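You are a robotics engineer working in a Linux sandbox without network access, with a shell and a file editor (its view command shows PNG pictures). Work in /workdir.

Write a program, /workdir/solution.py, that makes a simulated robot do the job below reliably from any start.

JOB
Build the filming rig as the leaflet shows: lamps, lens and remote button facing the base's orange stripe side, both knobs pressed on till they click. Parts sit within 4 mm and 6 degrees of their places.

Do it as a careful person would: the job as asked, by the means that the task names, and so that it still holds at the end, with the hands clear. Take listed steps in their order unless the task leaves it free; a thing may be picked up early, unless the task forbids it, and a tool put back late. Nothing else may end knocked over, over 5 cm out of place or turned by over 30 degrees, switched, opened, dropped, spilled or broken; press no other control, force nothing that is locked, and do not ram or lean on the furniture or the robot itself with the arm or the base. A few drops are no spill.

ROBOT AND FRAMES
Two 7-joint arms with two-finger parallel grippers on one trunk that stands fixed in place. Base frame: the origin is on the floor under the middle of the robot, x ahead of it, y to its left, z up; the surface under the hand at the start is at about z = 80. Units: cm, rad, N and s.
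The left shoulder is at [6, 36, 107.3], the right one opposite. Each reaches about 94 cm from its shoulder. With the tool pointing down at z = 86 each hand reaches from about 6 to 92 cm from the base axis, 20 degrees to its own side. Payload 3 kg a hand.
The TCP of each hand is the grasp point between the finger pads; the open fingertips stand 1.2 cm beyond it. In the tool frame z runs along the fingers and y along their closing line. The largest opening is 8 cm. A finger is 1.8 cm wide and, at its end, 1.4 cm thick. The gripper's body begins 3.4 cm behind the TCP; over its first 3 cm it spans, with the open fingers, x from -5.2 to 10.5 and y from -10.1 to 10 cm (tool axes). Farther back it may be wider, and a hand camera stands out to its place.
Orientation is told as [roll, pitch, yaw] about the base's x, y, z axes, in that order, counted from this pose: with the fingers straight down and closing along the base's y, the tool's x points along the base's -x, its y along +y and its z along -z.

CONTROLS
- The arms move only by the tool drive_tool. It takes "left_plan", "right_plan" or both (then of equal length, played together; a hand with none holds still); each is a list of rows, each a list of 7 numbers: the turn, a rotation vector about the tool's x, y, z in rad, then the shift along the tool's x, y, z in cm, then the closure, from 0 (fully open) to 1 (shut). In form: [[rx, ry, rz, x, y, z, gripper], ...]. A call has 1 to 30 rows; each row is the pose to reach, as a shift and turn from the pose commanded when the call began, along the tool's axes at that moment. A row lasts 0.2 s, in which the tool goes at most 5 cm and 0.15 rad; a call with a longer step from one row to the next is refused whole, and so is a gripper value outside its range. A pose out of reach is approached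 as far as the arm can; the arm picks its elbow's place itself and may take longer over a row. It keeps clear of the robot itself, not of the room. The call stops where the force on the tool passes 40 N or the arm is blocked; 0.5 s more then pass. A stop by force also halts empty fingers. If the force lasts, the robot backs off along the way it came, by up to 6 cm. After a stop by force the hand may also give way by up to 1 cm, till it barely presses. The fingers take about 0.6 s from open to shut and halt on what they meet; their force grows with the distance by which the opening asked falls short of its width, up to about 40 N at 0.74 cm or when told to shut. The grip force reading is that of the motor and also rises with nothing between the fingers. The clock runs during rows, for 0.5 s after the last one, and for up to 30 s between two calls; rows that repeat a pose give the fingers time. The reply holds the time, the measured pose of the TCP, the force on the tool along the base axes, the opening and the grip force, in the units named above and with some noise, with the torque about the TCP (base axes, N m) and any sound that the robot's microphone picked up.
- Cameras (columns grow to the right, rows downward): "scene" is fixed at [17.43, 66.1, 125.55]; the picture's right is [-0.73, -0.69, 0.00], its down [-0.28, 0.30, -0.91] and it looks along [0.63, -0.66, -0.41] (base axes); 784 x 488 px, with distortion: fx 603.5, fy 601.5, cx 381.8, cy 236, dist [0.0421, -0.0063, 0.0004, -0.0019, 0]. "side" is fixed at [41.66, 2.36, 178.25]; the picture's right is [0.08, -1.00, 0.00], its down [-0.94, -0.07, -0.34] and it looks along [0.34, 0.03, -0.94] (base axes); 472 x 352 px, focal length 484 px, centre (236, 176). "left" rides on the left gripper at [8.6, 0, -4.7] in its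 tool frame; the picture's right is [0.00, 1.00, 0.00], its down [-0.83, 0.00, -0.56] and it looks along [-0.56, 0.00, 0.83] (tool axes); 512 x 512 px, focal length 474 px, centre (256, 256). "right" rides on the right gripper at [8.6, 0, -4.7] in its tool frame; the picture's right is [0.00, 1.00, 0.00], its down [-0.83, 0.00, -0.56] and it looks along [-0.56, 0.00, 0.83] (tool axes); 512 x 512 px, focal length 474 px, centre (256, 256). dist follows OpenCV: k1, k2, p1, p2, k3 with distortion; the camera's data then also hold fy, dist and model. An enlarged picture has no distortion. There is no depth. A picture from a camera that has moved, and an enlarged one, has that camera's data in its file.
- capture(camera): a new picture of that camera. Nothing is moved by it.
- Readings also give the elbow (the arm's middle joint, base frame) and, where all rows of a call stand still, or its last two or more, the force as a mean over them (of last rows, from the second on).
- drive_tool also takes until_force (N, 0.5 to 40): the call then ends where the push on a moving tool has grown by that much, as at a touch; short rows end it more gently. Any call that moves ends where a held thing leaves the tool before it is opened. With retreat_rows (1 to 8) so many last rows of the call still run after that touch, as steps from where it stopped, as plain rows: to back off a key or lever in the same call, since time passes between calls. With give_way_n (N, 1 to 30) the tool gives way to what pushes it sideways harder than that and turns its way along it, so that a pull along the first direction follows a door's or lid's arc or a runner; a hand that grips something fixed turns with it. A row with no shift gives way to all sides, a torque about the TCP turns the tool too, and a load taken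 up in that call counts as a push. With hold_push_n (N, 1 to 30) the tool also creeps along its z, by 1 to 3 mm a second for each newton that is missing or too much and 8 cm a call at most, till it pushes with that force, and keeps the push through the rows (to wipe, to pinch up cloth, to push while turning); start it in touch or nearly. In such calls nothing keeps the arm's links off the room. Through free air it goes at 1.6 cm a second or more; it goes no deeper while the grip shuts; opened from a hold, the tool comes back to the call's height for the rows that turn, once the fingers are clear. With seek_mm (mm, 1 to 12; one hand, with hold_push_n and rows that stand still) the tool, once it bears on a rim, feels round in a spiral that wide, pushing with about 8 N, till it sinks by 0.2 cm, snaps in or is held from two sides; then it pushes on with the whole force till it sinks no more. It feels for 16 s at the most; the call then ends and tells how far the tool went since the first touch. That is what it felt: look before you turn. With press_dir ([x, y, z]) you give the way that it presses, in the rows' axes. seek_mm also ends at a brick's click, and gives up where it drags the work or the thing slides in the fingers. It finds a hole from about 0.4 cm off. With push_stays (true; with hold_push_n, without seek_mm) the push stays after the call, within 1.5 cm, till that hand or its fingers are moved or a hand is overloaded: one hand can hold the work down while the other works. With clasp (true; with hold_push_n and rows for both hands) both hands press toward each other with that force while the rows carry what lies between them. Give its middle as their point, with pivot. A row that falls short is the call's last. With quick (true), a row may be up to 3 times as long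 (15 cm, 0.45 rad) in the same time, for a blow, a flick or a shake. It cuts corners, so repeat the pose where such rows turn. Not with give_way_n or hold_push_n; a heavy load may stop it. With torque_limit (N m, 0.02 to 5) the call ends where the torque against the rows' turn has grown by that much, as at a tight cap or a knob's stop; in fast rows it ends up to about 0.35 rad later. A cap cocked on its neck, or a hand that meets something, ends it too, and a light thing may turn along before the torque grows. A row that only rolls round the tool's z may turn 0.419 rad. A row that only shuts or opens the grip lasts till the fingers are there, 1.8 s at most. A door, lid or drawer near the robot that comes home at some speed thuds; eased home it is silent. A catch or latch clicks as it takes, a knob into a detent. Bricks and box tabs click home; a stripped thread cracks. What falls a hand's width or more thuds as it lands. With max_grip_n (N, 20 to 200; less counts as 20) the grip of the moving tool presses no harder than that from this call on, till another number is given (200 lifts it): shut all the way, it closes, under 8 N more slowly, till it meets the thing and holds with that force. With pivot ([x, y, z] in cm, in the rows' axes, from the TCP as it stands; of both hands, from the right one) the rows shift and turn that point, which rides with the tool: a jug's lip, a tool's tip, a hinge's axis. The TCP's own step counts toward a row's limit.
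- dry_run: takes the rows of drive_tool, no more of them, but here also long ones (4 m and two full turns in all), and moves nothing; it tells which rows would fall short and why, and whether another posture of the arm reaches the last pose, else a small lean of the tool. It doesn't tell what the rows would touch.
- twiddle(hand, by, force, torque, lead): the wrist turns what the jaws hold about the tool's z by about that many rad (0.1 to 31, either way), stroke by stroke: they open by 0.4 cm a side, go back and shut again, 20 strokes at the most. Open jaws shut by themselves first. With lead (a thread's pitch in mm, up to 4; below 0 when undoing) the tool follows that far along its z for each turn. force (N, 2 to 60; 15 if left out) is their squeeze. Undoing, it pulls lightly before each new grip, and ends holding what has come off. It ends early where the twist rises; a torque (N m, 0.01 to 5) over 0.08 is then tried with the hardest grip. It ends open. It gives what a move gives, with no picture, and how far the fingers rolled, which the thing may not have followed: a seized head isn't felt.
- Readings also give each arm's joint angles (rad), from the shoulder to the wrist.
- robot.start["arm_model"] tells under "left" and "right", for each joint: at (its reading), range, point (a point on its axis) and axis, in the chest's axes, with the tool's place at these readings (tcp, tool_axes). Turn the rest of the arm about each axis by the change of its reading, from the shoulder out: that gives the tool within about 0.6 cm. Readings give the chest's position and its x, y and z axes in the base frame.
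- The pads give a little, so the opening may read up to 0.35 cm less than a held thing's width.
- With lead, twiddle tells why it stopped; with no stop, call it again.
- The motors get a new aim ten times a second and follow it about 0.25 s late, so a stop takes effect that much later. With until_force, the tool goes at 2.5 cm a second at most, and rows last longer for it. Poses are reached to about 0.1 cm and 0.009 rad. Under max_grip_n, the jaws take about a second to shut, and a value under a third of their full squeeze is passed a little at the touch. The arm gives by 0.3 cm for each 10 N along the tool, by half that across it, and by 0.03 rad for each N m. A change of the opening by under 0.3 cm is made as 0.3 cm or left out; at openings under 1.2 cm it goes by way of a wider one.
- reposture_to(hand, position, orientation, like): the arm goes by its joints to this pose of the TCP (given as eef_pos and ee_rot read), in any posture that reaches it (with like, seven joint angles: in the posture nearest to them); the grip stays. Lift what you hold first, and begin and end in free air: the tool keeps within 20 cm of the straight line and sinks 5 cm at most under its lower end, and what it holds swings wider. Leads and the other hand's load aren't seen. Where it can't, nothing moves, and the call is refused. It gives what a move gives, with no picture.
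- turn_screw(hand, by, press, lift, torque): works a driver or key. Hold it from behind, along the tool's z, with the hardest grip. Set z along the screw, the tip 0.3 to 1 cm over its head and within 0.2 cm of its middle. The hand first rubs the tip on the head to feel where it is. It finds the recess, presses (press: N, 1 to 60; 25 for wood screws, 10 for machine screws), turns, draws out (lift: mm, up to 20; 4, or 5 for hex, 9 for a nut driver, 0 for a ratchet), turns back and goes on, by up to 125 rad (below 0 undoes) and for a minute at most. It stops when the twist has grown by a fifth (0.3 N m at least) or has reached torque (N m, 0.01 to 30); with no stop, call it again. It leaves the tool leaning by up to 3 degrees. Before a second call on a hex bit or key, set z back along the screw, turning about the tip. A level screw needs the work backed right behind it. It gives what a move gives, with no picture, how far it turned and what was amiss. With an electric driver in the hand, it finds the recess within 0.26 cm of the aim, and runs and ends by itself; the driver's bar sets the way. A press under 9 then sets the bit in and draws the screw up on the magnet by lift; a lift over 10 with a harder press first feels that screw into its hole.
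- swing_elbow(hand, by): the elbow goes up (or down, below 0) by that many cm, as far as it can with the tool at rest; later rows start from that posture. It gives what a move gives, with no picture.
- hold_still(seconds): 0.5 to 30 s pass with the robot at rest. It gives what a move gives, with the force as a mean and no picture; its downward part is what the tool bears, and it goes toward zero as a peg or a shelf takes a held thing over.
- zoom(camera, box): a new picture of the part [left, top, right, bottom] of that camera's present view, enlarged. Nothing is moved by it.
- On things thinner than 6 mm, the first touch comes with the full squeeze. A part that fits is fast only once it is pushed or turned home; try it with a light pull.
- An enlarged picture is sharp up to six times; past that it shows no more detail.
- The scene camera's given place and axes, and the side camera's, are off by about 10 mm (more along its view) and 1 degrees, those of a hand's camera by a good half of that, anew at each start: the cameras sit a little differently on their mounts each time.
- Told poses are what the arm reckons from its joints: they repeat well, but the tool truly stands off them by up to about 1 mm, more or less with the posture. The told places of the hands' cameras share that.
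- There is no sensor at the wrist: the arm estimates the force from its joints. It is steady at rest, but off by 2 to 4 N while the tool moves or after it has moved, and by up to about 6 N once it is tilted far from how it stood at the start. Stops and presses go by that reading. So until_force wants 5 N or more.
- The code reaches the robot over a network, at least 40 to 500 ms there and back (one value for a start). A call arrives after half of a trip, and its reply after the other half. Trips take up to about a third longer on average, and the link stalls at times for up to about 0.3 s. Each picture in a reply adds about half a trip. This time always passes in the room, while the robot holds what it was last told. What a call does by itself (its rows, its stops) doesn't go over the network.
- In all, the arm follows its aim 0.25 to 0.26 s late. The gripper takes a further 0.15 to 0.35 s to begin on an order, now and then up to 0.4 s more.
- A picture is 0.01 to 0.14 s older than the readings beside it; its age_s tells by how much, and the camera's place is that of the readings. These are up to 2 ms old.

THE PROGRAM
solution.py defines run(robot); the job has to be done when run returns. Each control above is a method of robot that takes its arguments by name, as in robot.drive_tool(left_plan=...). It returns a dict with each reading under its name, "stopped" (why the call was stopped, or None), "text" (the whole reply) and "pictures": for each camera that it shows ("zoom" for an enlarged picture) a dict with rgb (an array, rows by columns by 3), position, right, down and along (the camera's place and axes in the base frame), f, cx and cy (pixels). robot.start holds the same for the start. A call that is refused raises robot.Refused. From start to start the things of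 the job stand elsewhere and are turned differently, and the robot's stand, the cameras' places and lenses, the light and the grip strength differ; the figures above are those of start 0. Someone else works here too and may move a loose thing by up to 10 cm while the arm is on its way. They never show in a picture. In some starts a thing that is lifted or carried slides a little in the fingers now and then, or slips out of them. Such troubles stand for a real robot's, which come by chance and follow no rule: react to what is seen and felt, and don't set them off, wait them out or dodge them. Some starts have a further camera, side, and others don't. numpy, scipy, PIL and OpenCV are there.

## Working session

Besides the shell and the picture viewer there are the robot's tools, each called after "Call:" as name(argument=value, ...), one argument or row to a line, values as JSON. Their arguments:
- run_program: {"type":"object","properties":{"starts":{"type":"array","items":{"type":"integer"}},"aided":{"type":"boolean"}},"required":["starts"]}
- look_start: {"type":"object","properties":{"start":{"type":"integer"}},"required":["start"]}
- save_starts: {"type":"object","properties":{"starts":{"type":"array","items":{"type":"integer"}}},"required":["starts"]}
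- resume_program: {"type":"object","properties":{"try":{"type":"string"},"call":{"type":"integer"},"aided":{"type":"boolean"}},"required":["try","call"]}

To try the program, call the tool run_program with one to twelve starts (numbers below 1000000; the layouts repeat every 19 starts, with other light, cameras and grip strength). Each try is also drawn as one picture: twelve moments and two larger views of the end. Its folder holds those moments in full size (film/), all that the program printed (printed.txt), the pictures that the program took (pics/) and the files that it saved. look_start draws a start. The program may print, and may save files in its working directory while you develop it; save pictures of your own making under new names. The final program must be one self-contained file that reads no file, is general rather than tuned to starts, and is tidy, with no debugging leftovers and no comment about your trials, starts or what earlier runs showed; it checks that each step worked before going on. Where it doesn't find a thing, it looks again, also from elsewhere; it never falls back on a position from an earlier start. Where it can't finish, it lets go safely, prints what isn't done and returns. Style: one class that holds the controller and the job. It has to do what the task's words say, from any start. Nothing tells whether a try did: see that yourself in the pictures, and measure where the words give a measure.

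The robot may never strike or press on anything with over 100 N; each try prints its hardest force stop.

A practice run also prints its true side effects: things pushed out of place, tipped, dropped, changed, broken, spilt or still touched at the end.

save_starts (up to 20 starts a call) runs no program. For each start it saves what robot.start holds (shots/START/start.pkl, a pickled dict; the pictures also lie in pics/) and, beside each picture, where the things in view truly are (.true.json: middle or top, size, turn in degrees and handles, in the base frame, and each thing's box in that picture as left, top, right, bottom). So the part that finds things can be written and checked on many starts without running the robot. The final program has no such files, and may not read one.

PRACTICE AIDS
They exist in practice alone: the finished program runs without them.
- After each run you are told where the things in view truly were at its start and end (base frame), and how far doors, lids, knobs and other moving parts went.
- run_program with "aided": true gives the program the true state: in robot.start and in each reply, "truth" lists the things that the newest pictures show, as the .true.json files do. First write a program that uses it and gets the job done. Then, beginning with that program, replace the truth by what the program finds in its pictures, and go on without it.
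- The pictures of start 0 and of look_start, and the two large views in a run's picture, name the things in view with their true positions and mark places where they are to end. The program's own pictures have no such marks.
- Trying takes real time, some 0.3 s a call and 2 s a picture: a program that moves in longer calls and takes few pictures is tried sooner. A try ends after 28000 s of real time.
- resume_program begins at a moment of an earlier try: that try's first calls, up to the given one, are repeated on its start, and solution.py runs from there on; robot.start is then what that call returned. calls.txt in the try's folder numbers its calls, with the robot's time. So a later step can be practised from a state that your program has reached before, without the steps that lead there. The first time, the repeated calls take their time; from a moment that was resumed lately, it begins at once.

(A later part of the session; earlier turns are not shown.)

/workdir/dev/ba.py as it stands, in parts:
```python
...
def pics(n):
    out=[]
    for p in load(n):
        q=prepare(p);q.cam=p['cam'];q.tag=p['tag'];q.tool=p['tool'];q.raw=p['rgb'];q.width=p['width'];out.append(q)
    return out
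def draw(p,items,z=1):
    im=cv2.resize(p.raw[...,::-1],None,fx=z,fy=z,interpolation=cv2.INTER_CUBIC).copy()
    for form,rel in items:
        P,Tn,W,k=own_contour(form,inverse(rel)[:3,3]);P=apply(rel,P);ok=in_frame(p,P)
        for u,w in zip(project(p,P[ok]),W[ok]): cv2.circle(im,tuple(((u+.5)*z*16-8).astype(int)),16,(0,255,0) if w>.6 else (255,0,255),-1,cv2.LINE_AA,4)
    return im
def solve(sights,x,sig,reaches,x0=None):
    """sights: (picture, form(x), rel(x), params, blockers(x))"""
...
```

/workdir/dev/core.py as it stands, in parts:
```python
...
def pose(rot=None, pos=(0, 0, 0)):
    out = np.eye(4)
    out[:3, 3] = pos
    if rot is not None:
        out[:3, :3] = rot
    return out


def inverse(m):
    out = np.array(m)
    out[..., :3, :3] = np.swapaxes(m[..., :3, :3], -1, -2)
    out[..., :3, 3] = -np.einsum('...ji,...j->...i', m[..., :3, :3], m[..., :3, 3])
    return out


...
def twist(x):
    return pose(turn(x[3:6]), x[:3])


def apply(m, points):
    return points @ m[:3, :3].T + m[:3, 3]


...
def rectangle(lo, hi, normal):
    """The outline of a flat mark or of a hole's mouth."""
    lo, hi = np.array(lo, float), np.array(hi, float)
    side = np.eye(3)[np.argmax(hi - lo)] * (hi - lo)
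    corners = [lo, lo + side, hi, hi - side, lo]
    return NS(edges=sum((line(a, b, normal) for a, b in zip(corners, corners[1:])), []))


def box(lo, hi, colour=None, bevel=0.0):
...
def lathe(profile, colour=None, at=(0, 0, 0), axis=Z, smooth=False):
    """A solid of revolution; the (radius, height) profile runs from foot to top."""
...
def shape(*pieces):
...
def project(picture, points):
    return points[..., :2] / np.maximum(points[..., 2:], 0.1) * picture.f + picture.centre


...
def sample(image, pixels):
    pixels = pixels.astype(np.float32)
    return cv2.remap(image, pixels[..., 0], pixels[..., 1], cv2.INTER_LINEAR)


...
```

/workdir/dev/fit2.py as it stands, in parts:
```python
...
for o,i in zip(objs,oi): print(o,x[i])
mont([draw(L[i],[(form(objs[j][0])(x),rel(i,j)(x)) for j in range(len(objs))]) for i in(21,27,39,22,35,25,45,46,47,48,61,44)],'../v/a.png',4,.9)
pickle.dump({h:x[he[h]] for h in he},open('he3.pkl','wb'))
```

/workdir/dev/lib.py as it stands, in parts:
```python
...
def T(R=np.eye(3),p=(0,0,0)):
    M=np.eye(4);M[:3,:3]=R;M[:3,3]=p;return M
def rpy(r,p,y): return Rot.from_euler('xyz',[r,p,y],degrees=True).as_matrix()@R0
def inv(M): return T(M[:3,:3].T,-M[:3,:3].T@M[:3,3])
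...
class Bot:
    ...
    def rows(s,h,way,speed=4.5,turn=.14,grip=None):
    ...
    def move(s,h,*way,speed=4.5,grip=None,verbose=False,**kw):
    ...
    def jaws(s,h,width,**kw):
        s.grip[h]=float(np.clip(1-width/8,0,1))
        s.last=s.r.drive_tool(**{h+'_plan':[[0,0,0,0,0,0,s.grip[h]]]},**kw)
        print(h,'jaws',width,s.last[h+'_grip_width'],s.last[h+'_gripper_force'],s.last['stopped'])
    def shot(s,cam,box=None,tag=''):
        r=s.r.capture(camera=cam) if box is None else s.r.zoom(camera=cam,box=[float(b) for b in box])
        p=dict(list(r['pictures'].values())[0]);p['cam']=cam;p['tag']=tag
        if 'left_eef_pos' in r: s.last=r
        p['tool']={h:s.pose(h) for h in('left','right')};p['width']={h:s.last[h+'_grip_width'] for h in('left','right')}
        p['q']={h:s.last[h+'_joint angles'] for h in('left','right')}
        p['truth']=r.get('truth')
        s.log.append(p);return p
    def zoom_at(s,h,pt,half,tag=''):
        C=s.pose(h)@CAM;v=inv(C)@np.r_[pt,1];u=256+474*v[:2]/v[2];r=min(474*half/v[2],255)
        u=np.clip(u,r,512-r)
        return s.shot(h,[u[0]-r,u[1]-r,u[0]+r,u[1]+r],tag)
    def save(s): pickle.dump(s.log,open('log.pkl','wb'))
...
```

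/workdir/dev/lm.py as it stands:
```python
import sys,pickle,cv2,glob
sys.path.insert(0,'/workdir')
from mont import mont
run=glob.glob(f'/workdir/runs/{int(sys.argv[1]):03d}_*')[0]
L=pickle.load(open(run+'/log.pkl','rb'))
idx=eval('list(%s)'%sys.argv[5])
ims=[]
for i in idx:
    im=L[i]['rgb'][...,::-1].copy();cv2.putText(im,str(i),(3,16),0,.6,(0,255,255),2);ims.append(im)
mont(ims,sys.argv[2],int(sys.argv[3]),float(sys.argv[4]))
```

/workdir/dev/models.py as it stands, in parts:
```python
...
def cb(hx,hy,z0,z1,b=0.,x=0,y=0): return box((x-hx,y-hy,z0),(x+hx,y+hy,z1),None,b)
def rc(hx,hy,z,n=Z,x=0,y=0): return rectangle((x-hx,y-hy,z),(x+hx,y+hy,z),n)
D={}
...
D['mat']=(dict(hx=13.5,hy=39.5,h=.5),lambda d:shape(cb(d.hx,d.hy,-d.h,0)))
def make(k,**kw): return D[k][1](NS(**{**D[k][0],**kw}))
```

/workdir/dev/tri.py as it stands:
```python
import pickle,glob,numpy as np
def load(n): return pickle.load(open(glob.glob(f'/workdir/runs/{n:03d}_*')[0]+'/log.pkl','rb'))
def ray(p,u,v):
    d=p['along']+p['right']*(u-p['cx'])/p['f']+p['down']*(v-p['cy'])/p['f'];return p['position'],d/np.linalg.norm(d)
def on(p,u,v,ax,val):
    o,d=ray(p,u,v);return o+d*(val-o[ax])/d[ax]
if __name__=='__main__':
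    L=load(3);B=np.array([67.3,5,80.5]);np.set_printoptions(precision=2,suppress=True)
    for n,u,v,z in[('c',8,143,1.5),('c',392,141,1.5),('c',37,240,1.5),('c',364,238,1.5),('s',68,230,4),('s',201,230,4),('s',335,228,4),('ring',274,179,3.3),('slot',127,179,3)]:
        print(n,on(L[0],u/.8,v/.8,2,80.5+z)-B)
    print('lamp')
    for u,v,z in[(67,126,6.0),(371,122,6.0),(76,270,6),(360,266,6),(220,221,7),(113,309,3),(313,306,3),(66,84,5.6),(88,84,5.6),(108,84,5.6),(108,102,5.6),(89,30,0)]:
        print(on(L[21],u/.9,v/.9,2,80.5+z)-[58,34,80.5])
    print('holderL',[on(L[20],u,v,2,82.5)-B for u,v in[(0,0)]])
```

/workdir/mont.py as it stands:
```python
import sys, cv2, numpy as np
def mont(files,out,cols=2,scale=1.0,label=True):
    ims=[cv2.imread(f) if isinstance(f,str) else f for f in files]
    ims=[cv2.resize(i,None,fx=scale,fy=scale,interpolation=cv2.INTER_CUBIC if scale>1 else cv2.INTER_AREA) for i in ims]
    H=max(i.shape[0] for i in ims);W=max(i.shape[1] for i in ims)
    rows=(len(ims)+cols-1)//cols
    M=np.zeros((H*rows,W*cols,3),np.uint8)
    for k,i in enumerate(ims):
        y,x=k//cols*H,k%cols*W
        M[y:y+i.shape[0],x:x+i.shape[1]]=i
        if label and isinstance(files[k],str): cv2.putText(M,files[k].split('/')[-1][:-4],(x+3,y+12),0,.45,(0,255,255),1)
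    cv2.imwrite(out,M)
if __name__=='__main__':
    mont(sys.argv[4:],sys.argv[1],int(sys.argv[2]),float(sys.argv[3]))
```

View /workdir/v/a.png

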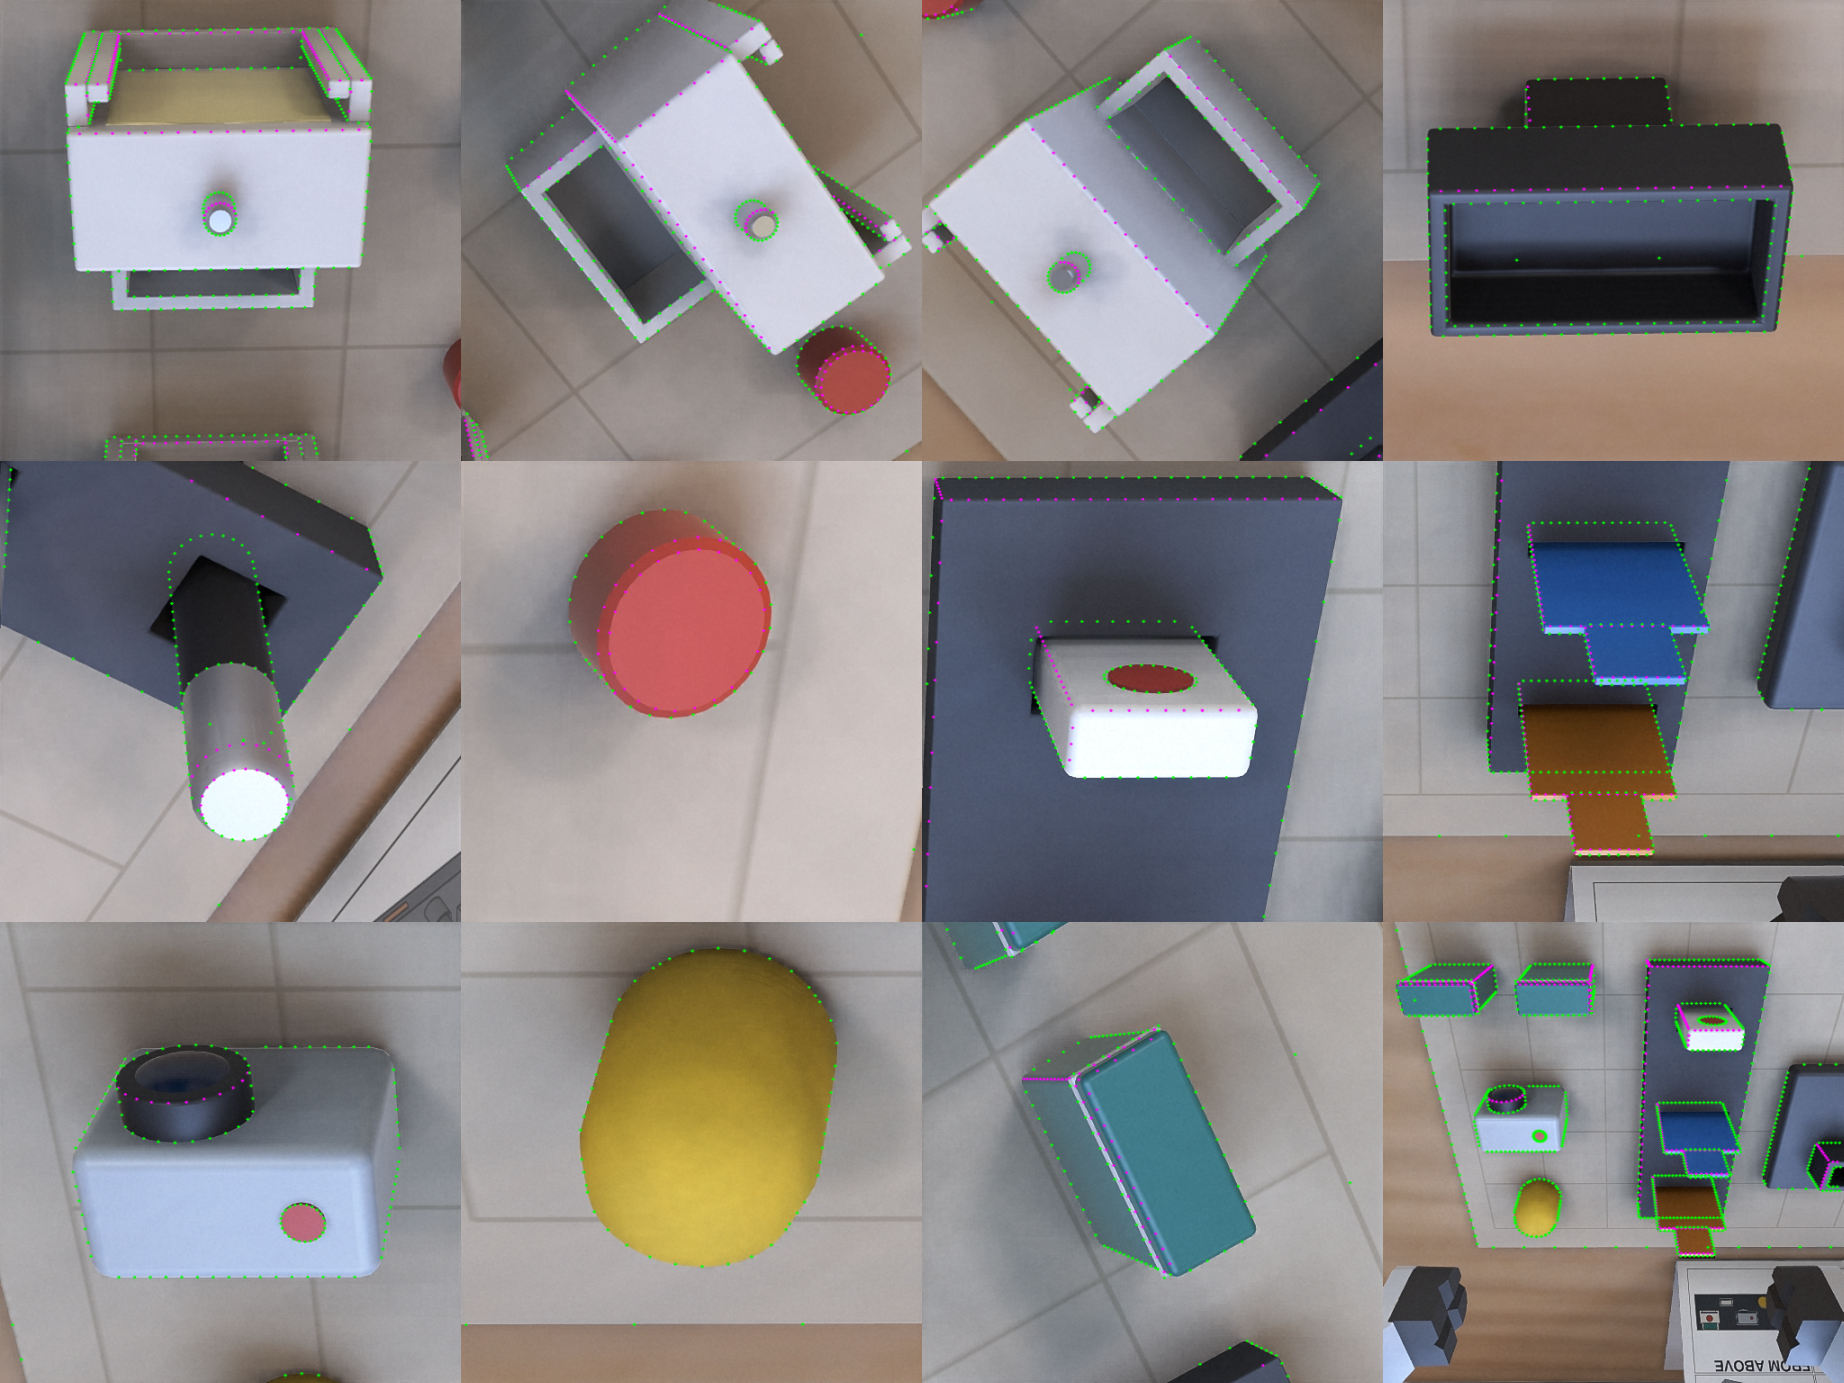

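```bash
cd /workdir/dev; export OMP_NUM_THREADS=1; python3 - <<'E'
s=open('models.py').read()
s=s.replace("def make(","""D['lamp']=(dict(hx=1.3,hy=2.8,h=6.2,b=.1,px=3.35,py=2.3,ph=2.8,pix0=1.3,pix=3.0,piy=1.95,pr=.3,pz=6.85,pt=.2,pinh=7,pinx=0.1,fx=2.05,fy=2.4,fh=5.8,lx=1.73,ly=2.0,ho=.88,hox=0,hoy=0,sill=.4),
 lambda d:shape(cb(d.hx,d.hy,0,d.h,d.b),rc(d.ho,d.ho,0,-Z,d.hox,d.hoy),box((d.hx-.1,-d.py,0),(d.px,d.py,d.ph),None,.05),rectangle((d.pix0,-d.piy,d.ph),(d.pix,d.piy,d.ph),Z),
  lathe([(0,d.h),(d.pr,d.h),(d.pr,d.pz),(d.pt,d.pinh),(0,d.pinh)],at=(d.pinx,0,0)),
  box((-d.fx,d.fy,0),(-d.hx,d.hy,d.fh),None,.04),box((-d.fx,-d.hy,0),(-d.hx,-d.fy,d.fh),None,.04),
  box((-d.fx,d.ly,0),(-d.lx,d.fy,d.fh),None,.04),box((-d.fx,-d.fy,0),(-d.lx,-d.ly,d.fh),None,.04),box((-d.fx,-d.ly,0),(-d.hx,d.ly,d.sill),None,.04)))
D['cradle'][0].update(z0=1.9,fo=1.28);D['knob'][0].update(r=.9,z=1.4,rt=.8,hi=.4);D['shield'][0].update(r0=1.5,z1=.4,z2=2.8,r3=1.45,z3=3.6,hi=1.05)
def make(""")
open('models.py','w').write(s)
E
cat > fit3.py <<'E'
from ba import *
import pickle,functools
sys.path.insert(0,'..');from mont import mont
L=pics(4);he=pickle.load(open('he3.pkl','rb'));R0=np.diag([-1.,1,-1]);ims=[]
for k,h,idx,g,free in(('lamp','left',range(19,25),pose(R0,(0.7,0,7.9)),('ho','hox','hoy','pinx','pz','pt','pinh','lx','sill')),('knob','left',range(25,31),pose(R0,(0,0,1.6)),('hi',)),('cradle','left',range(31,37),pose(R0,(0,0,2.7)),('fi','fo','z0')),('shield','right',range(37,43),pose(R0,(0,0,2.4)),list(D['shield'][0]))):
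    keys=list(D[k][0]);n=len(idx)
    x=np.r_[np.zeros(6+6*n),list(D[k][0].values())];sig=np.r_[[.5]*3,[.05]*3,([.05]*3+[.001]*3)*n,[.2 if a in free else .002 for a in keys]]
    F=functools.lru_cache(99)(lambda v:make(k,**dict(zip(keys,v))))
    def rel(m,i): return lambda x:inverse(L[i].told@twist(he[L[i].cam]))@L[i].tool[h]@twist(x[6+6*m:]*(L[i].cam!=h))@g@twist(x)
    def blk(i):
        w=L[i].width[h]/2
        return lambda x:[(np.array([[0,s*(w+.7),-1,.9,.7,2.2] for s in(-1,1)]),inverse(L[i].told@twist(he[L[i].cam]))@L[i].tool[h])]
    S=[(L[i],lambda x:F(tuple(x[6+6*n:])),rel(m,i),list(range(6))+list(range(6+6*m,12+6*m))+list(range(6+6*n,len(x))),blk(i)) for m,i in enumerate(idx)]
    x0=x.copy();s1=sig.copy();s1[6:]=1e-3
    x,_=solve(S,x,s1,[.8,.6,.4,.3],x0);x,sd=solve(S,x,sig,[.3,.2,.15,.1,.07,.05],x0)
    print(k,x[:6],x[6:6+6*n].reshape(n,6)[:,:3].tolist().__repr__()[:0],{a:round(float(v),3) for a,v in zip(keys,x[6+6*n:]) if a in free})
    print(x[6:6+6*n].reshape(n,6)[2:,:3])
    ims+=[draw(L[i],[(F(tuple(x[6+6*n:])),rel(m,i)(x))]) for m,i in enumerate(idx) if m in(1,4)]
mont(ims,'../v/a.png',4,.9)
# metric views of the gripper: resample on planes of the tool frame
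def plane(i,h,o,u,v,ur,vr,s):
    p=L[i];M=inverse(p.told@twist(he[p.cam]))@p.tool[h]
    U,V=np.meshgrid(np.arange(ur[0],ur[1],1/s),np.arange(vr[0],vr[1],1/s))
    im=sample(p.raw[...,::-1].copy(),project(p,apply(M,np.array(o)+U[...,None]*u+V[...,None]*v)))
    for a in range(int(np.ceil(ur[0])),int(ur[1])+1):
        c=int(round((a-ur[0])*s));im[::3,min(c,im.shape[1]-1)]=(0,255,0);cv2.putText(im,str(a),(c+1,10),0,.33,(0,0,255))
    for a in range(int(np.ceil(vr[0])),int(vr[1])+1):
        c=int(round((a-vr[0])*s));im[min(c,im.shape[0]-1),::3]=(0,255,0);cv2.putText(im,str(a),(0,c-1),0,.33,(0,0,255))
    return im
mont([plane(0,'left',[0,0,0],X,Z,(-8,12),(-12,3),30),plane(2,'left',[-1,0,0],Y,Z,(-10,10),(-12,3),30),plane(28,'left',[-.9,0,0],Y,Z,(-4,4),(-4,2),75),
 plane(1,'left',[0,5.4,0],X,Z,(-4,4),(-4,2),75),plane(13,'left',[.9,0,0],Y,Z,(-4,4),(-4,2),75),plane(27,'left',[0,2.2,0],X,Z,(-4,4),(-4,2),75)],'../v/b.png',3)
E
time python3 fit3.py
```

```text
n 1458 inl 0.82 med 0.0198
n 1459 inl 0.51 med 0.0074
lamp [-0.019  0.073  0.053  0.015 -0.003  0.   ]  {'pz': 6.944, 'pt': 0.205, 'pinh': 7.036, 'pinx': 0.08, 'lx': 1.724, 'ho': 0.836, 'hox': -0.011, 'hoy': -0.028, 'sill': 0.505}
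[[-0.074 -0.051 -0.025]
 [-0.053  0.092  0.014]
 [-0.122 -0.068 -0.068]
 [ 0.12   0.006  0.071]]
n 248 inl 0.59 med 0.0384
n 256 inl 0.54 med 0.0065
knob [ 0.063  0.047 -0.015 -0.011 -0.008 -0.   ]  {'hi': 0.331}
[[-0.041  0.011 -0.055]
 [ 0.015  0.012 -0.066]
 [-0.076 -0.185 -0.111]
 [-0.08   0.067 -0.044]]
n 752 inl 0.61 med 0.0444
n 749 inl 0.47 med 0.0105
cradle [ 0.065  0.005 -0.042  0.008 -0.008  0.005]  {'z0': 1.859, 'fo': 1.298, 'fi': 0.775}
[[ 0.009  0.044 -0.042]
 [ 0.016  0.088 -0.072]
 [-0.088 -0.107 -0.088]
 [-0.085  0.189 -0.056]]
n 248 inl 0.55 med 0.0471
n 260 inl 0.41 med 0.0088
shield [-0.029 -0.015 -0.1   -0.01   0.008 -0.   ]  {'hi': 0.934, 'r0': 1.37, 'r': 1.683, 'z1': 0.448, 'z2': 2.45, 'r3': 1.29, 'z3': 3.693, 'r4': 0.645, 'z4': 4.118, 'h': 4.2}
[[ 0.074  0.022  0.036]
 [-0.017  0.006  0.073]
 [ 0.04  -0.046  0.015]
 [-0.004  0.024 -0.011]]
real	0m16.300s
user	0m15.367s
sys	0m0.896s
```

View /workdir/v/a.png

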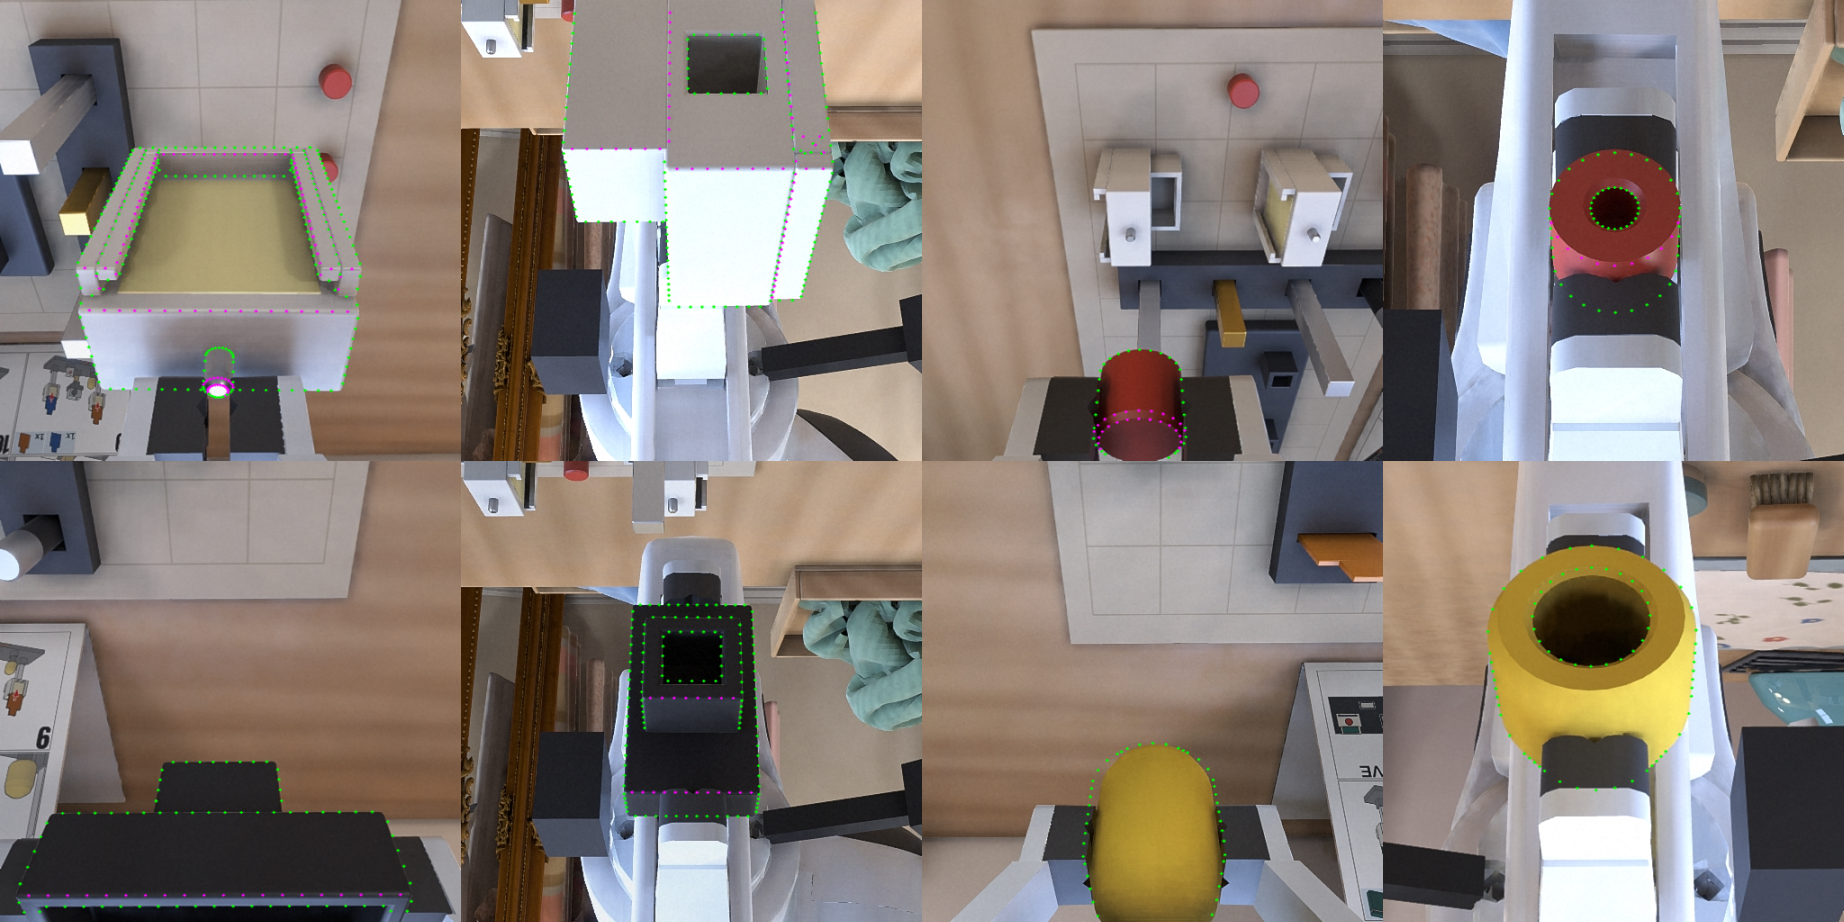

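View /workdir/v/b.png

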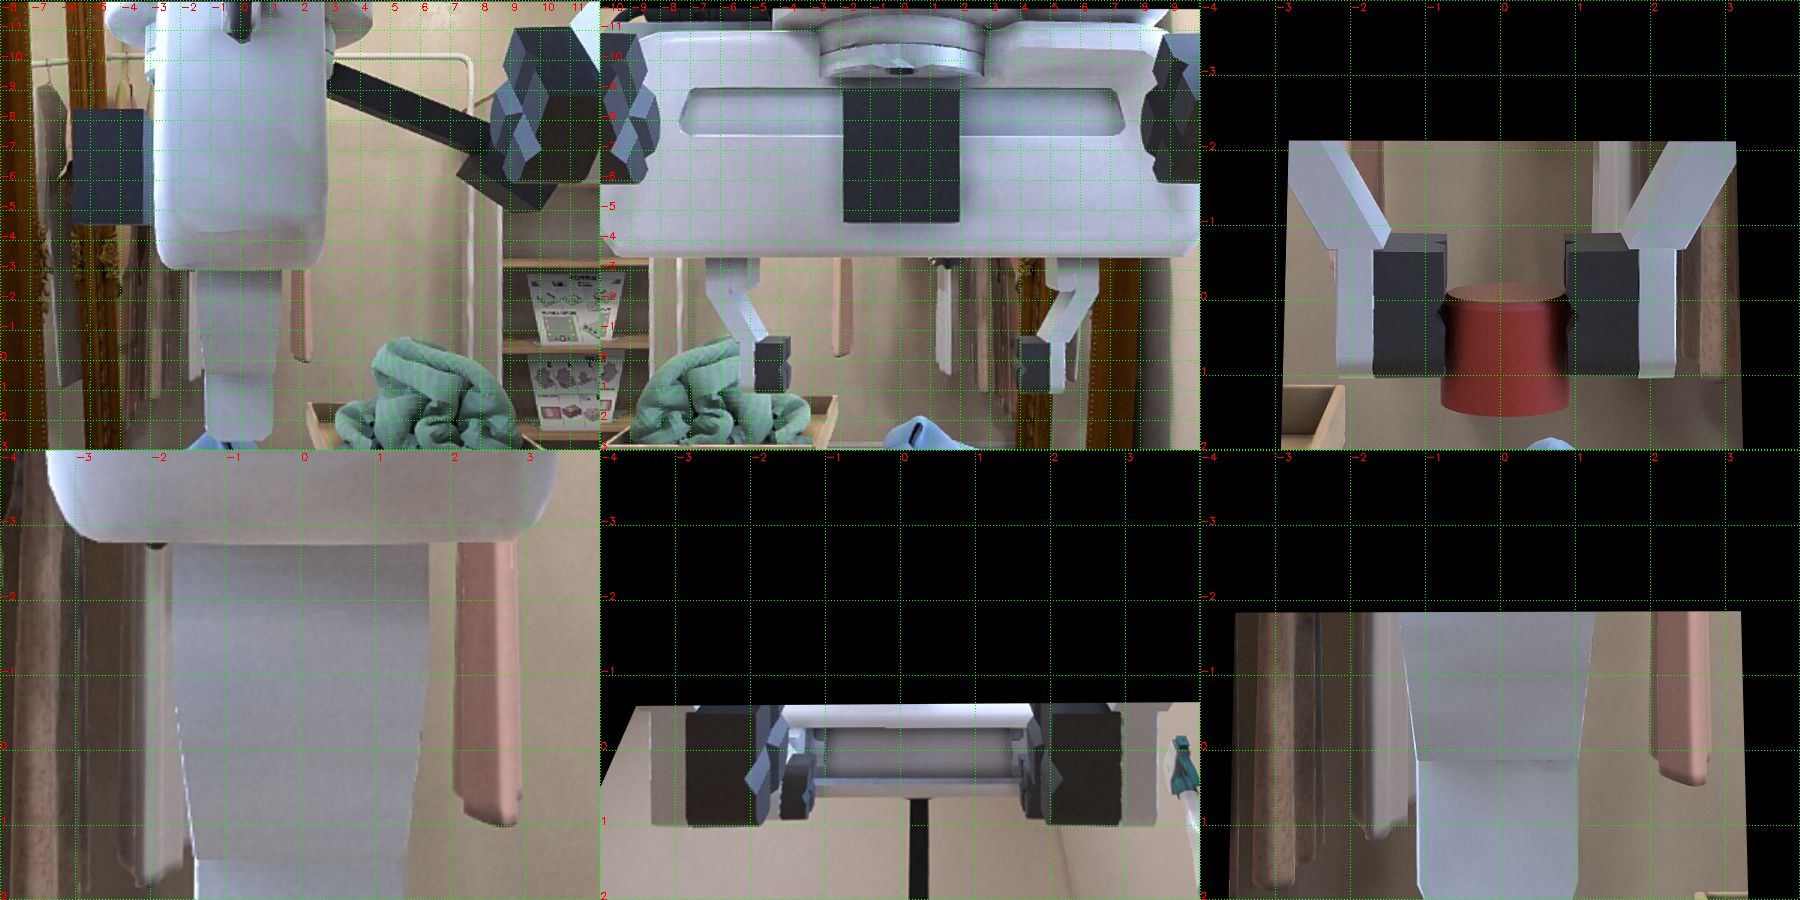

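```bash
cd /workdir; cat > solution.py <<'E'
import sys; sys.path.insert(0,'/workdir/dev')
from lib import *
def run(robot):
    b=Bot(robot);h='left'
    def brief():
        print('   ',[l for l in b.last['text'].split('\n') if not l.startswith(('right','chest','left_j','left_el','left j'))])
    def raw(rows,**kw):
        P=b.pose(h);b.last=robot.drive_tool(left_plan=[list(r)+[b.grip[h]] for r in rows],**kw);e=inv(P)@b.pose(h)
        print('cmd',rows[-1],len(rows),'got',e[:3,3].round(2),Rot.from_matrix(e[:3,:3]).as_rotvec().round(3),b.last['left_contact_force'],b.last['time_s'])
    try:
        b.move('right',T(rpy(0,0,0),[50,-35,110]))
        G=T(rpy(0,0,0),[57.3,25.5,98])
        b.move(h,G,grip=.5)
        for k in range(4): b.move(h,G)
        for k in range(2): raw([[0]*6]*3)
        for d in(.03,.03,.03,-.03,-.03,.1,.1,-.1,-.1,.3,-.3): raw([[0,0,0,d,0,0]])
        for d in(.03,.03,-.03,.1,-.1): raw([[0,0,0,0,d,0]])
        for d in(.3,.3,.3,-1,1,-1): raw([[0,0,0,0,0,d*(k+1)/3] for k in range(3)])
        for d in(.005,.005,-.005,-.01): raw([[0,d,0,0,0,0]])
        b.move(h,T(rpy(0,0,0),[57.3,25.5,90.8]),speed=2)
        b.jaws(h,0,max_grip_n=40);brief()
        b.move(h,T(rpy(0,0,0),[57.3,25.5,95]),speed=2)
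        b.move(h,T(rpy(0,0,0),[57.3,25.5,104]))
        b.shot(h)
        S=[69.1,16,84.5+9.9]
        for off in((0,0),(.2,.1),(-.1,.25)):
            G=T(rpy(0,0,0),np.add(S,[*off,.5]))
            b.move(h,T(rpy(0,0,0),np.add(S,[*off,4])),G);b.move(h,G);b.move(h,G)
            b.zoom_at(h,[69.1,16,85],3)
            raw([[0,0,0,0,0,.15*(k+1)] for k in range(8)],until_force=6);brief()
            raw([[0]*6]*3,hold_push_n=10,seek_mm=4);brief()
            b.zoom_at(h,[69.1,16,85],3)
            b.move(h,T(b.pose(h)[:3,:3],b.pose(h)[:3,3]+[0,0,4]),speed=1)
    finally: b.save()
E
```

```text
(no output)
```

Call:
run_program(
  starts=[3],
)

```text
start 3: the program ran to its end; ended at 122 s after 66 calls; force stops 0; side effects: post left is still touched; picture: runs/005_start3/film.png
truly, at the start (base frame, cm): rig base middle [67.3, 5.0, 82.5], turned -90.0 degrees; long post middle [57.3, 25.5, 86.4], turned -90.0 degrees; long post middle [69.3, 25.5, 86.4], turned -90.0 degrees; short post middle [63.3, 25.5, 84.4], turned -90.0 degrees; lamp head middle [58.0, 34.0, 84.0], turned -90.0 degrees; battery pack middle [56.8, -25.0, 83.1], turned -90.0 degrees; orange filter middle [72.0, -16.5, 84.8], turned -90.0 degrees; lamp head middle [68.0, 34.0, 84.0], turned -90.0 degrees; battery pack middle [56.8, -31.0, 83.1], turned -90.0 degrees; blue filter middle [65.5, -16.5, 84.8], turned -90.0 degrees; camera cradle middle [76.8, 36.0, 82.2], turned -90.0 degrees; pocket camera middle [64.9, -28.0, 82.8], turned -90.0 degrees; stick microphone middle [75.3, 25.5, 84.5], turned -90.0 degrees; microphone windshield middle [73.8, -28.0, 82.6], turned -90.0 degrees; shutter remote middle [58.8, -16.5, 83.5], turned -90.0 degrees; lamp knob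 middle [57.3, 41.0, 81.2], turned -90.0 degrees
truly, at the end (base frame, cm): rig base middle [67.3, 5.0, 82.5], turned -90.0 degrees; long post middle [69.0, 16.3, 91.2], turned -90.0 degrees; long post middle [69.3, 25.5, 86.4], turned -90.0 degrees; short post middle [63.3, 25.5, 84.4], turned -90.0 degrees; lamp head middle [58.0, 34.0, 84.0], turned -90.0 degrees; battery pack middle [56.8, -25.0, 83.1], turned -90.0 degrees; orange filter middle [72.0, -16.5, 84.8], turned -90.0 degrees; lamp head middle [68.0, 34.0, 84.0], turned -90.0 degrees; battery pack middle [56.8, -31.0, 83.1], turned -90.0 degrees; blue filter middle [65.5, -16.5, 84.8], turned -90.0 degrees; camera cradle middle [76.8, 36.0, 82.2], turned -90.0 degrees; pocket camera middle [64.9, -28.0, 82.8], turned -90.0 degrees; stick microphone middle [75.3, 25.5, 84.5], turned -90.0 degrees; microphone windshield middle [73.8, -28.0, 82.6], turned -90.0 degrees; shutter remote middle [58.8, -16.5, 83.5], turned -90.0 degrees; lamp knob middle [57.3, 41.0, 81.2], turned -90.0 degrees
0.05  0.03 -0.04] [-0.009 -0.004 -0.   ] F [0.8, -0.5, 1.1] w 1.54 None 
cmd [0, 0, 0, 0, 0, 1.2] 8 got [-0.02 -0.03  0.62] [0. 0. 0.] [0.7, -1.5, 1.7] 84.4
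    ['time_s: 84.4', 'left_eef_pos: [69.37, 16.11, 94.32]', 'left_ee_rot: [0.009, -0.004, 0.0]', 'left_contact_force: [0.7, -1.5, 1.7]', 'left_torque: [-0.24, 0.13, -0.1]', 'left_grip_width: 1.54', 'left_gripper_force: 37.7', "stopped in row 8 (left hand): the force on the tool changed by as much as was asked; the commanded pose now lies on the row's line, as far along as the tool got"]
cmd [0, 0, 0, 0, 0, 0] 3 got [ 0.32 -0.11  2.38] [0.005 0.013 0.002] [-1.0, 0.4, 1.0] 91.6
    ['time_s: 91.6', 'left_eef_pos: [69.06, 16.02, 91.94]', 'left_ee_rot: [0.004, 0.009, -0.002]', 'left_contact_force: [-1.0, 0.4, 1.0]', 'left_mean force: [-0.1, -0.58, 7.83]', 'left_torque: [-0.21, 0.03, -0.03]', 'left_grip_width: 1.54', 'left_gripper_force: 38.4', 'the left tool went since the first touch: [-0.32, -0.08, -2.39]', 'stopped in row 3 (left hand): it sank and bears again, or is held from two sides; the commanded pose is now the measured one']
left at [69.06, 16.03, 95.92] err [-0.    0.01  0.02] [ 0.002 -0.002 -0.   ] F [0.0, 0.3, -0.1] w 1.54 None 
left at [68.97, 16.32, 98.34] err [0.03 0.07 0.06] [ 0.    -0.004  0.002] F [0.9, -0.9, -0.3] w 1.54 None 
left at [68.96, 16.17, 94.98] err [ 0.04 -0.08 -0.08] [ 0.    -0.002  0.002] F [1.2, 0.0, 1.3] w 1.54 None 
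left at [69.06, 16.25, 94.9] err [-0.06  0.    0.  ] [-0.002  0.004  0.002] F [0.9, -0.2, 0.2] w 1.54 None 
left at [68.99, 16.22, 94.84] err [ 0.01 -0.03  0.06] [ 0.005 -0.002 -0.004] F [1.4, -0.6, 0.3] w 1.54 None 
cmd [0, 0, 0, 0, 0, 1.2] 8 got [-0.01 -0.02  1.16] [0.009 0.    0.001] [1.6, -2.7, 1.6] 101.2
    ['time_s: 101.2', 'left_eef_pos: [69.0, 16.19, 93.68]', 'left_ee_rot: [-0.014, -0.002, 0.003]', 'left_contact_force: [1.6, -2.7, 1.6]', 'left_torque: [-0.42, 0.25, 0.06]', 'left_grip_width: 1.54', 'left_gripper_force: 38.4']
cmd [0, 0, 0, 0, 0, 0] 3 got [0.06 0.13 1.85] [-0.004  0.004  0.003] [-2.1, -3.5, 7.7] 119.7
    ['time_s: 119.7', 'left_eef_pos: [68.94, 16.29, 91.83]', 'left_ee_rot: [-0.01, 0.002, 0.0]', 'left_contact_force: [-2.1, -3.5, 7.7]', 'left_mean force: [0.97, -2.53, 8.15]', 'left_torque: [-0.2, 0.29, -0.25]', 'left_grip_width: 1.57', 'left_gripper_force: 38.2', 'the left tool went since the first touch: [-0.03, 0.14, -0.11]']
left at [68.96, 16.49, 95.4] err [-0.02  0.2   0.43] [-0.003 -0.004 -0.003] F [0.3, 0.9, -0.8] w 1.54 None
```

```bash
cd /workdir; cat runs/005*/printed.txt; python3 dev/lm.py 5 v/a.png 4 0.8 "range(7)"
```

```text
right at [49.97, -35.1, 110.04] err [ 0.03 -0.1  -0.04] [-0.004 -0.002 -0.   ] F [-0.5, -1.3, -0.6] w 7.99 None 
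left at [57.27, 25.53, 98.0] err [0.03 0.03 0.  ] [-0.002  0.002  0.   ] F [0.6, 0.7, 0.1] w 4.0 None 
left at [57.33, 25.45, 97.97] err [-0.03 -0.05  0.03] [0. 0. 0.] F [0.5, 0.5, 0.3] w 4.0 None 
left at [57.28, 25.54, 97.98] err [0.02 0.04 0.02] [0. 0. 0.] F [0.7, 0.2, 0.0] w 4.0 None 
left at [57.34, 25.46, 98.09] err [-0.04 -0.04 -0.09] [0. 0. 0.] F [0.8, -0.2, 0.3] w 4.0 None 
left at [57.29, 25.52, 97.98] err [0.01 0.02 0.02] [0. 0. 0.] F [0.7, -0.7, 0.6] w 4.0 None 
cmd [0, 0, 0, 0, 0, 0] 3 got [ 0.    0.   -0.01] [0. 0. 0.] [0.7, -0.6, 0.5] 9.3
cmd [0, 0, 0, 0, 0, 0] 3 got [ 0.01 -0.01  0.  ] [0. 0. 0.] [0.6, -0.8, 0.6] 11.0
cmd [0, 0, 0, 0.03, 0, 0] 1 got [-0.01  0.    0.  ] [0. 0. 0.] [0.6, -0.8, 0.5] 12.1
cmd [0, 0, 0, 0.03, 0, 0] 1 got [ 0.12 -0.03  0.01] [0. 0. 0.] [0.7, -0.9, 0.5] 13.2
cmd [0, 0, 0, 0.03, 0, 0] 1 got [0.   0.01 0.  ] [0. 0. 0.] [0.7, -0.8, 0.5] 14.2
cmd [0, 0, 0, -0.03, 0, 0] 1 got [0. 0. 0.] [0. 0. 0.] [0.7, -0.8, 0.5] 15.2
cmd [0, 0, 0, -0.03, 0, 0] 1 got [0. 0. 0.] [0. 0. 0.] [0.8, -0.9, 0.5] 16.3
cmd [0, 0, 0, 0.1, 0, 0] 1 got [0.03 0.07 0.03] [0. 0. 0.] [0.6, -1.0, 0.3] 17.4
cmd [0, 0, 0, 0.1, 0, 0] 1 got [ 0.12 -0.04 -0.02] [0. 0. 0.] [0.7, -0.8, -0.2] 18.4
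cmd [0, 0, 0, -0.1, 0, 0] 1 got [-0.14 -0.02  0.01] [0. 0. 0.] [0.3, -0.8, -0.5] 19.5
cmd [0, 0, 0, -0.1, 0, 0] 1 got [0.   0.   0.01] [0. 0. 0.] [0.4, -0.7, -0.5] 20.6
cmd [0, 0, 0, 0.3, 0, 0] 1 got [ 0.24 -0.03 -0.03] [0. 0. 0.] [1.5, -0.6, -0.4] 21.6
cmd [0, 0, 0, -0.3, 0, 0] 1 got [-0.31  0.05 -0.03] [0. 0. 0.] [1.2, -0.3, -0.3] 22.7
cmd [0, 0, 0, 0, 0.03, 0] 1 got [ 0.01 -0.01  0.01] [0. 0. 0.] [1.2, -0.3, -0.4] 23.8
cmd [0, 0, 0, 0, 0.03, 0] 1 got [-0.01  0.    0.  ] [0. 0. 0.] [1.3, -0.3, -0.4] 24.8
cmd [0, 0, 0, 0, -0.03, 0] 1 got [0.01 0.   0.  ] [0. 0. 0.] [1.3, -0.3, -0.4] 25.9
cmd [0, 0, 0, 0, 0.1, 0] 1 got [-0.04  0.15  0.01] [0. 0. 0.] [1.1, -0.6, -0.1] 26.9
cmd [0, 0, 0, 0, -0.1, 0] 1 got [ 0.04 -0.15 -0.01] [0. 0. 0.] [1.3, -0.6, 0.2] 27.9
cmd [0, 0, 0, 0, 0, 0.3] 3 got [-0.02  0.    0.35] [0. 0. 0.] [0.6, -0.4, 0.0] 29.4
cmd [0, 0, 0, 0, 0, 0.3] 3 got [0.01 0.   0.26] [0. 0. 0.] [1.3, 0.2, 0.6] 30.9
cmd [0, 0, 0, 0, 0, 0.3] 3 got [-0.01  0.01  0.37] [0. 0. 0.] [1.4, 0.2, 0.5] 32.4
cmd [0, 0, 0, 0, 0, -1.0] 3 got [-0.01 -0.02 -1.06] [0. 0. 0.] [1.3, 0.1, 0.2] 33.8
cmd [0, 0, 0, 0, 0, 1.0] 3 got [-0.02  0.05  1.02] [0. 0. 0.] [0.6, -0.6, 1.8] 35.3
cmd [0, 0, 0, 0, 0, -1.0] 3 got [ 0.01  0.02 -0.96] [0. 0. 0.] [0.7, -1.3, -0.2] 36.8
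cmd [0, 0.005, 0, 0, 0, 0] 1 got [0.   0.   0.01] [0. 0. 0.] [0.7, -1.3, -0.1] 37.9
cmd [0, 0.005, 0, 0, 0, 0] 1 got [ 0.05 -0.03 -0.02] [ 0.003  0.007 -0.   ] [1.0, -1.2, -0.5] 38.9
cmd [0, -0.005, 0, 0, 0, 0] 1 got [-0.    0.    0.01] [0. 0. 0.] [1.1, -1.2, -0.5] 40.0
cmd [0, -0.01, 0, 0, 0, 0] 1 got [-0.    0.01  0.02] [-0.    -0.018  0.   ] [1.3, -1.2, -0.6] 41.0
left at [57.29, 25.43, 90.85] err [ 0.01 -0.07 -0.05] [ 0.     0.007 -0.002] F [-0.1, -0.9, 0.9] w 4.0 None 
left jaws 0 1.54 37.9 None
    ['time_s: 44.3', 'left_eef_pos: [57.28, 25.45, 90.86]', 'left_ee_rot: [0.0, 0.007, 0.002]', 'left_contact_force: [-0.1, -0.9, 0.8]', 'left_mean force: [-0.07, -0.79, 0.76]', 'left_torque: [-0.16, 0.09, 0.05]', 'left_grip_width: 1.54', 'left_gripper_force: 37.9']
left at [57.25, 25.55, 94.97] err [0.05 0.05 0.03] [-0.004 -0.002 -0.002] F [0.4, -1.0, -0.1] w 1.54 None 
left at [57.3, 25.56, 104.07] err [ 0.    0.06 -0.07] [0.003 0.    0.007] F [0.7, -0.3, -0.1] w 1.54 None 
left at [69.17, 16.02, 98.4] err [-0.07  0.02  0.  ] [0.002 0.    0.   ] F [0.7, -0.7, 1.8] w 1.54 None 
left at [69.12, 15.98, 94.89] err [-0.02 -0.02  0.01] [ 0.002 -0.002 -0.001] F [0.6, -1.1, 0.9] w 1.54 None 
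left at [69.12, 16.0, 94.86] err [-0.02  0.    0.04] [ 0.002 -0.    -0.001] F [0.8, -0.6, 0.7] w 1.54 None 
left at [69.12, 16.02, 94.91] err [-0.02  0.02 -0.01] [-0.005  0.005 -0.002] F [1.5, -0.4, 0.8] w 1.54 None 
cmd [0, 0, 0, 0, 0, 1.2] 8 got [ 0.04 -0.04  1.25] [0. 0. 0.] [0.8, -0.8, 1.9] 56.0
    ['time_s: 56.0', 'left_eef_pos: [69.07, 15.99, 93.66]', 'left_ee_rot: [0.005, 0.005, 0.002]', 'left_contact_force: [0.8, -0.8, 1.9]', 'left_torque: [-0.13, 0.17, -0.11]', 'left_grip_width: 1.54', 'left_gripper_force: 37.7']
cmd [0, 0, 0, 0, 0, 0] 3 got [0.05 0.13 1.73] [-0.    -0.009  0.009] [0.4, -0.8, 7.0] 74.5
    ['time_s: 74.5', 'left_eef_pos: [69.01, 16.13, 91.93]', 'left_ee_rot: [0.005, -0.004, -0.007]', 'left_contact_force: [0.4, -0.8, 7.0]', 'left_mean force: [0.14, -0.58, 7.64]', 'left_torque: [-0.38, -0.05, 0.02]', 'left_grip_width: 1.54', 'left_gripper_force: 38.5', 'the left tool went since the first touch: [-0.08, 0.15, -0.12]']
left at [68.91, 16.2, 95.47] err [0.1  0.07 0.46] [-0.004  0.006 -0.002] F [0.2, -0.8, 0.1] w 1.54 None 
left at [69.31, 16.06, 98.42] err [-0.01 -0.04 -0.02] [ 0.005 -0.    -0.003] F [-0.7, -0.6, 0.0] w 1.54 None 
left at [69.3, 16.19, 94.87] err [0.   0.09 0.03] [0.002 0.    0.   ] F [0.0, -0.6, 0.1] w 1.54 None 
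left at [69.3, 16.02, 94.91] err [ 0.   -0.08 -0.01] [0.002 0.    0.   ] F [-0.2, -1.0, 0.8] w 1.54 None 
left at [69.35, 16.13, 94.94] err [-0.05  0.03 -0.04] [-0.009 -0.004 -0.   ] F [0.8, -0.5, 1.1] w 1.54 None 
cmd [0, 0, 0, 0, 0, 1.2] 8 got [-0.02 -0.03  0.62] [0. 0. 0.] [0.7, -1.5, 1.7] 84.4
    ['time_s: 84.4', 'left_eef_pos: [69.37, 16.11, 94.32]', 'left_ee_rot: [0.009, -0.004, 0.0]', 'left_contact_force: [0.7, -1.5, 1.7]', 'left_torque: [-0.24, 0.13, -0.1]', 'left_grip_width: 1.54', 'left_gripper_force: 37.7', "stopped in row 8 (left hand): the force on the tool changed by as much as was asked; the commanded pose now lies on the row's line, as far along as the tool got"]
cmd [0, 0, 0, 0, 0, 0] 3 got [ 0.32 -0.11  2.38] [0.005 0.013 0.002] [-1.0, 0.4, 1.0] 91.6
    ['time_s: 91.6', 'left_eef_pos: [69.06, 16.02, 91.94]', 'left_ee_rot: [0.004, 0.009, -0.002]', 'left_contact_force: [-1.0, 0.4, 1.0]', 'left_mean force: [-0.1, -0.58, 7.83]', 'left_torque: [-0.21, 0.03, -0.03]', 'left_grip_width: 1.54', 'left_gripper_force: 38.4', 'the left tool went since the first touch: [-0.32, -0.08, -2.39]', 'stopped in row 3 (left hand): it sank and bears again, or is held from two sides; the commanded pose is now the measured one']
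left at [69.06, 16.03, 95.92] err [-0.    0.01  0.02] [ 0.002 -0.002 -0.   ] F [0.0, 0.3, -0.1] w 1.54 None 
left at [68.97, 16.32, 98.34] err [0.03 0.07 0.06] [ 0.    -0.004  0.002] F [0.9, -0.9, -0.3] w 1.54 None 
left at [68.96, 16.17, 94.98] err [ 0.04 -0.08 -0.08] [ 0.    -0.002  0.002] F [1.2, 0.0, 1.3] w 1.54 None 
left at [69.06, 16.25, 94.9] err [-0.06  0.    0.  ] [-0.002  0.004  0.002] F [0.9, -0.2, 0.2] w 1.54 None 
left at [68.99, 16.22, 94.84] err [ 0.01 -0.03  0.06] [ 0.005 -0.002 -0.004] F [1.4, -0.6, 0.3] w 1.54 None 
cmd [0, 0, 0, 0, 0, 1.2] 8 got [-0.01 -0.02  1.16] [0.009 0.    0.001] [1.6, -2.7, 1.6] 101.2
    ['time_s: 101.2', 'left_eef_pos: [69.0, 16.19, 93.68]', 'left_ee_rot: [-0.014, -0.002, 0.003]', 'left_contact_force: [1.6, -2.7, 1.6]', 'left_torque: [-0.42, 0.25, 0.06]', 'left_grip_width: 1.54', 'left_gripper_force: 38.4']
cmd [0, 0, 0, 0, 0, 0] 3 got [0.06 0.13 1.85] [-0.004  0.004  0.003] [-2.1, -3.5, 7.7] 119.7
    ['time_s: 119.7', 'left_eef_pos: [68.94, 16.29, 91.83]', 'left_ee_rot: [-0.01, 0.002, 0.0]', 'left_contact_force: [-2.1, -3.5, 7.7]', 'left_mean force: [0.97, -2.53, 8.15]', 'left_torque: [-0.2, 0.29, -0.25]', 'left_grip_width: 1.57', 'left_gripper_force: 38.2', 'the left tool went since the first touch: [-0.03, 0.14, -0.11]']
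left at [68.96, 16.49, 95.4] err [-0.02  0.2   0.43] [-0.003 -0.004 -0.003] F [0.3, 0.9, -0.8] w 1.54 None 
```

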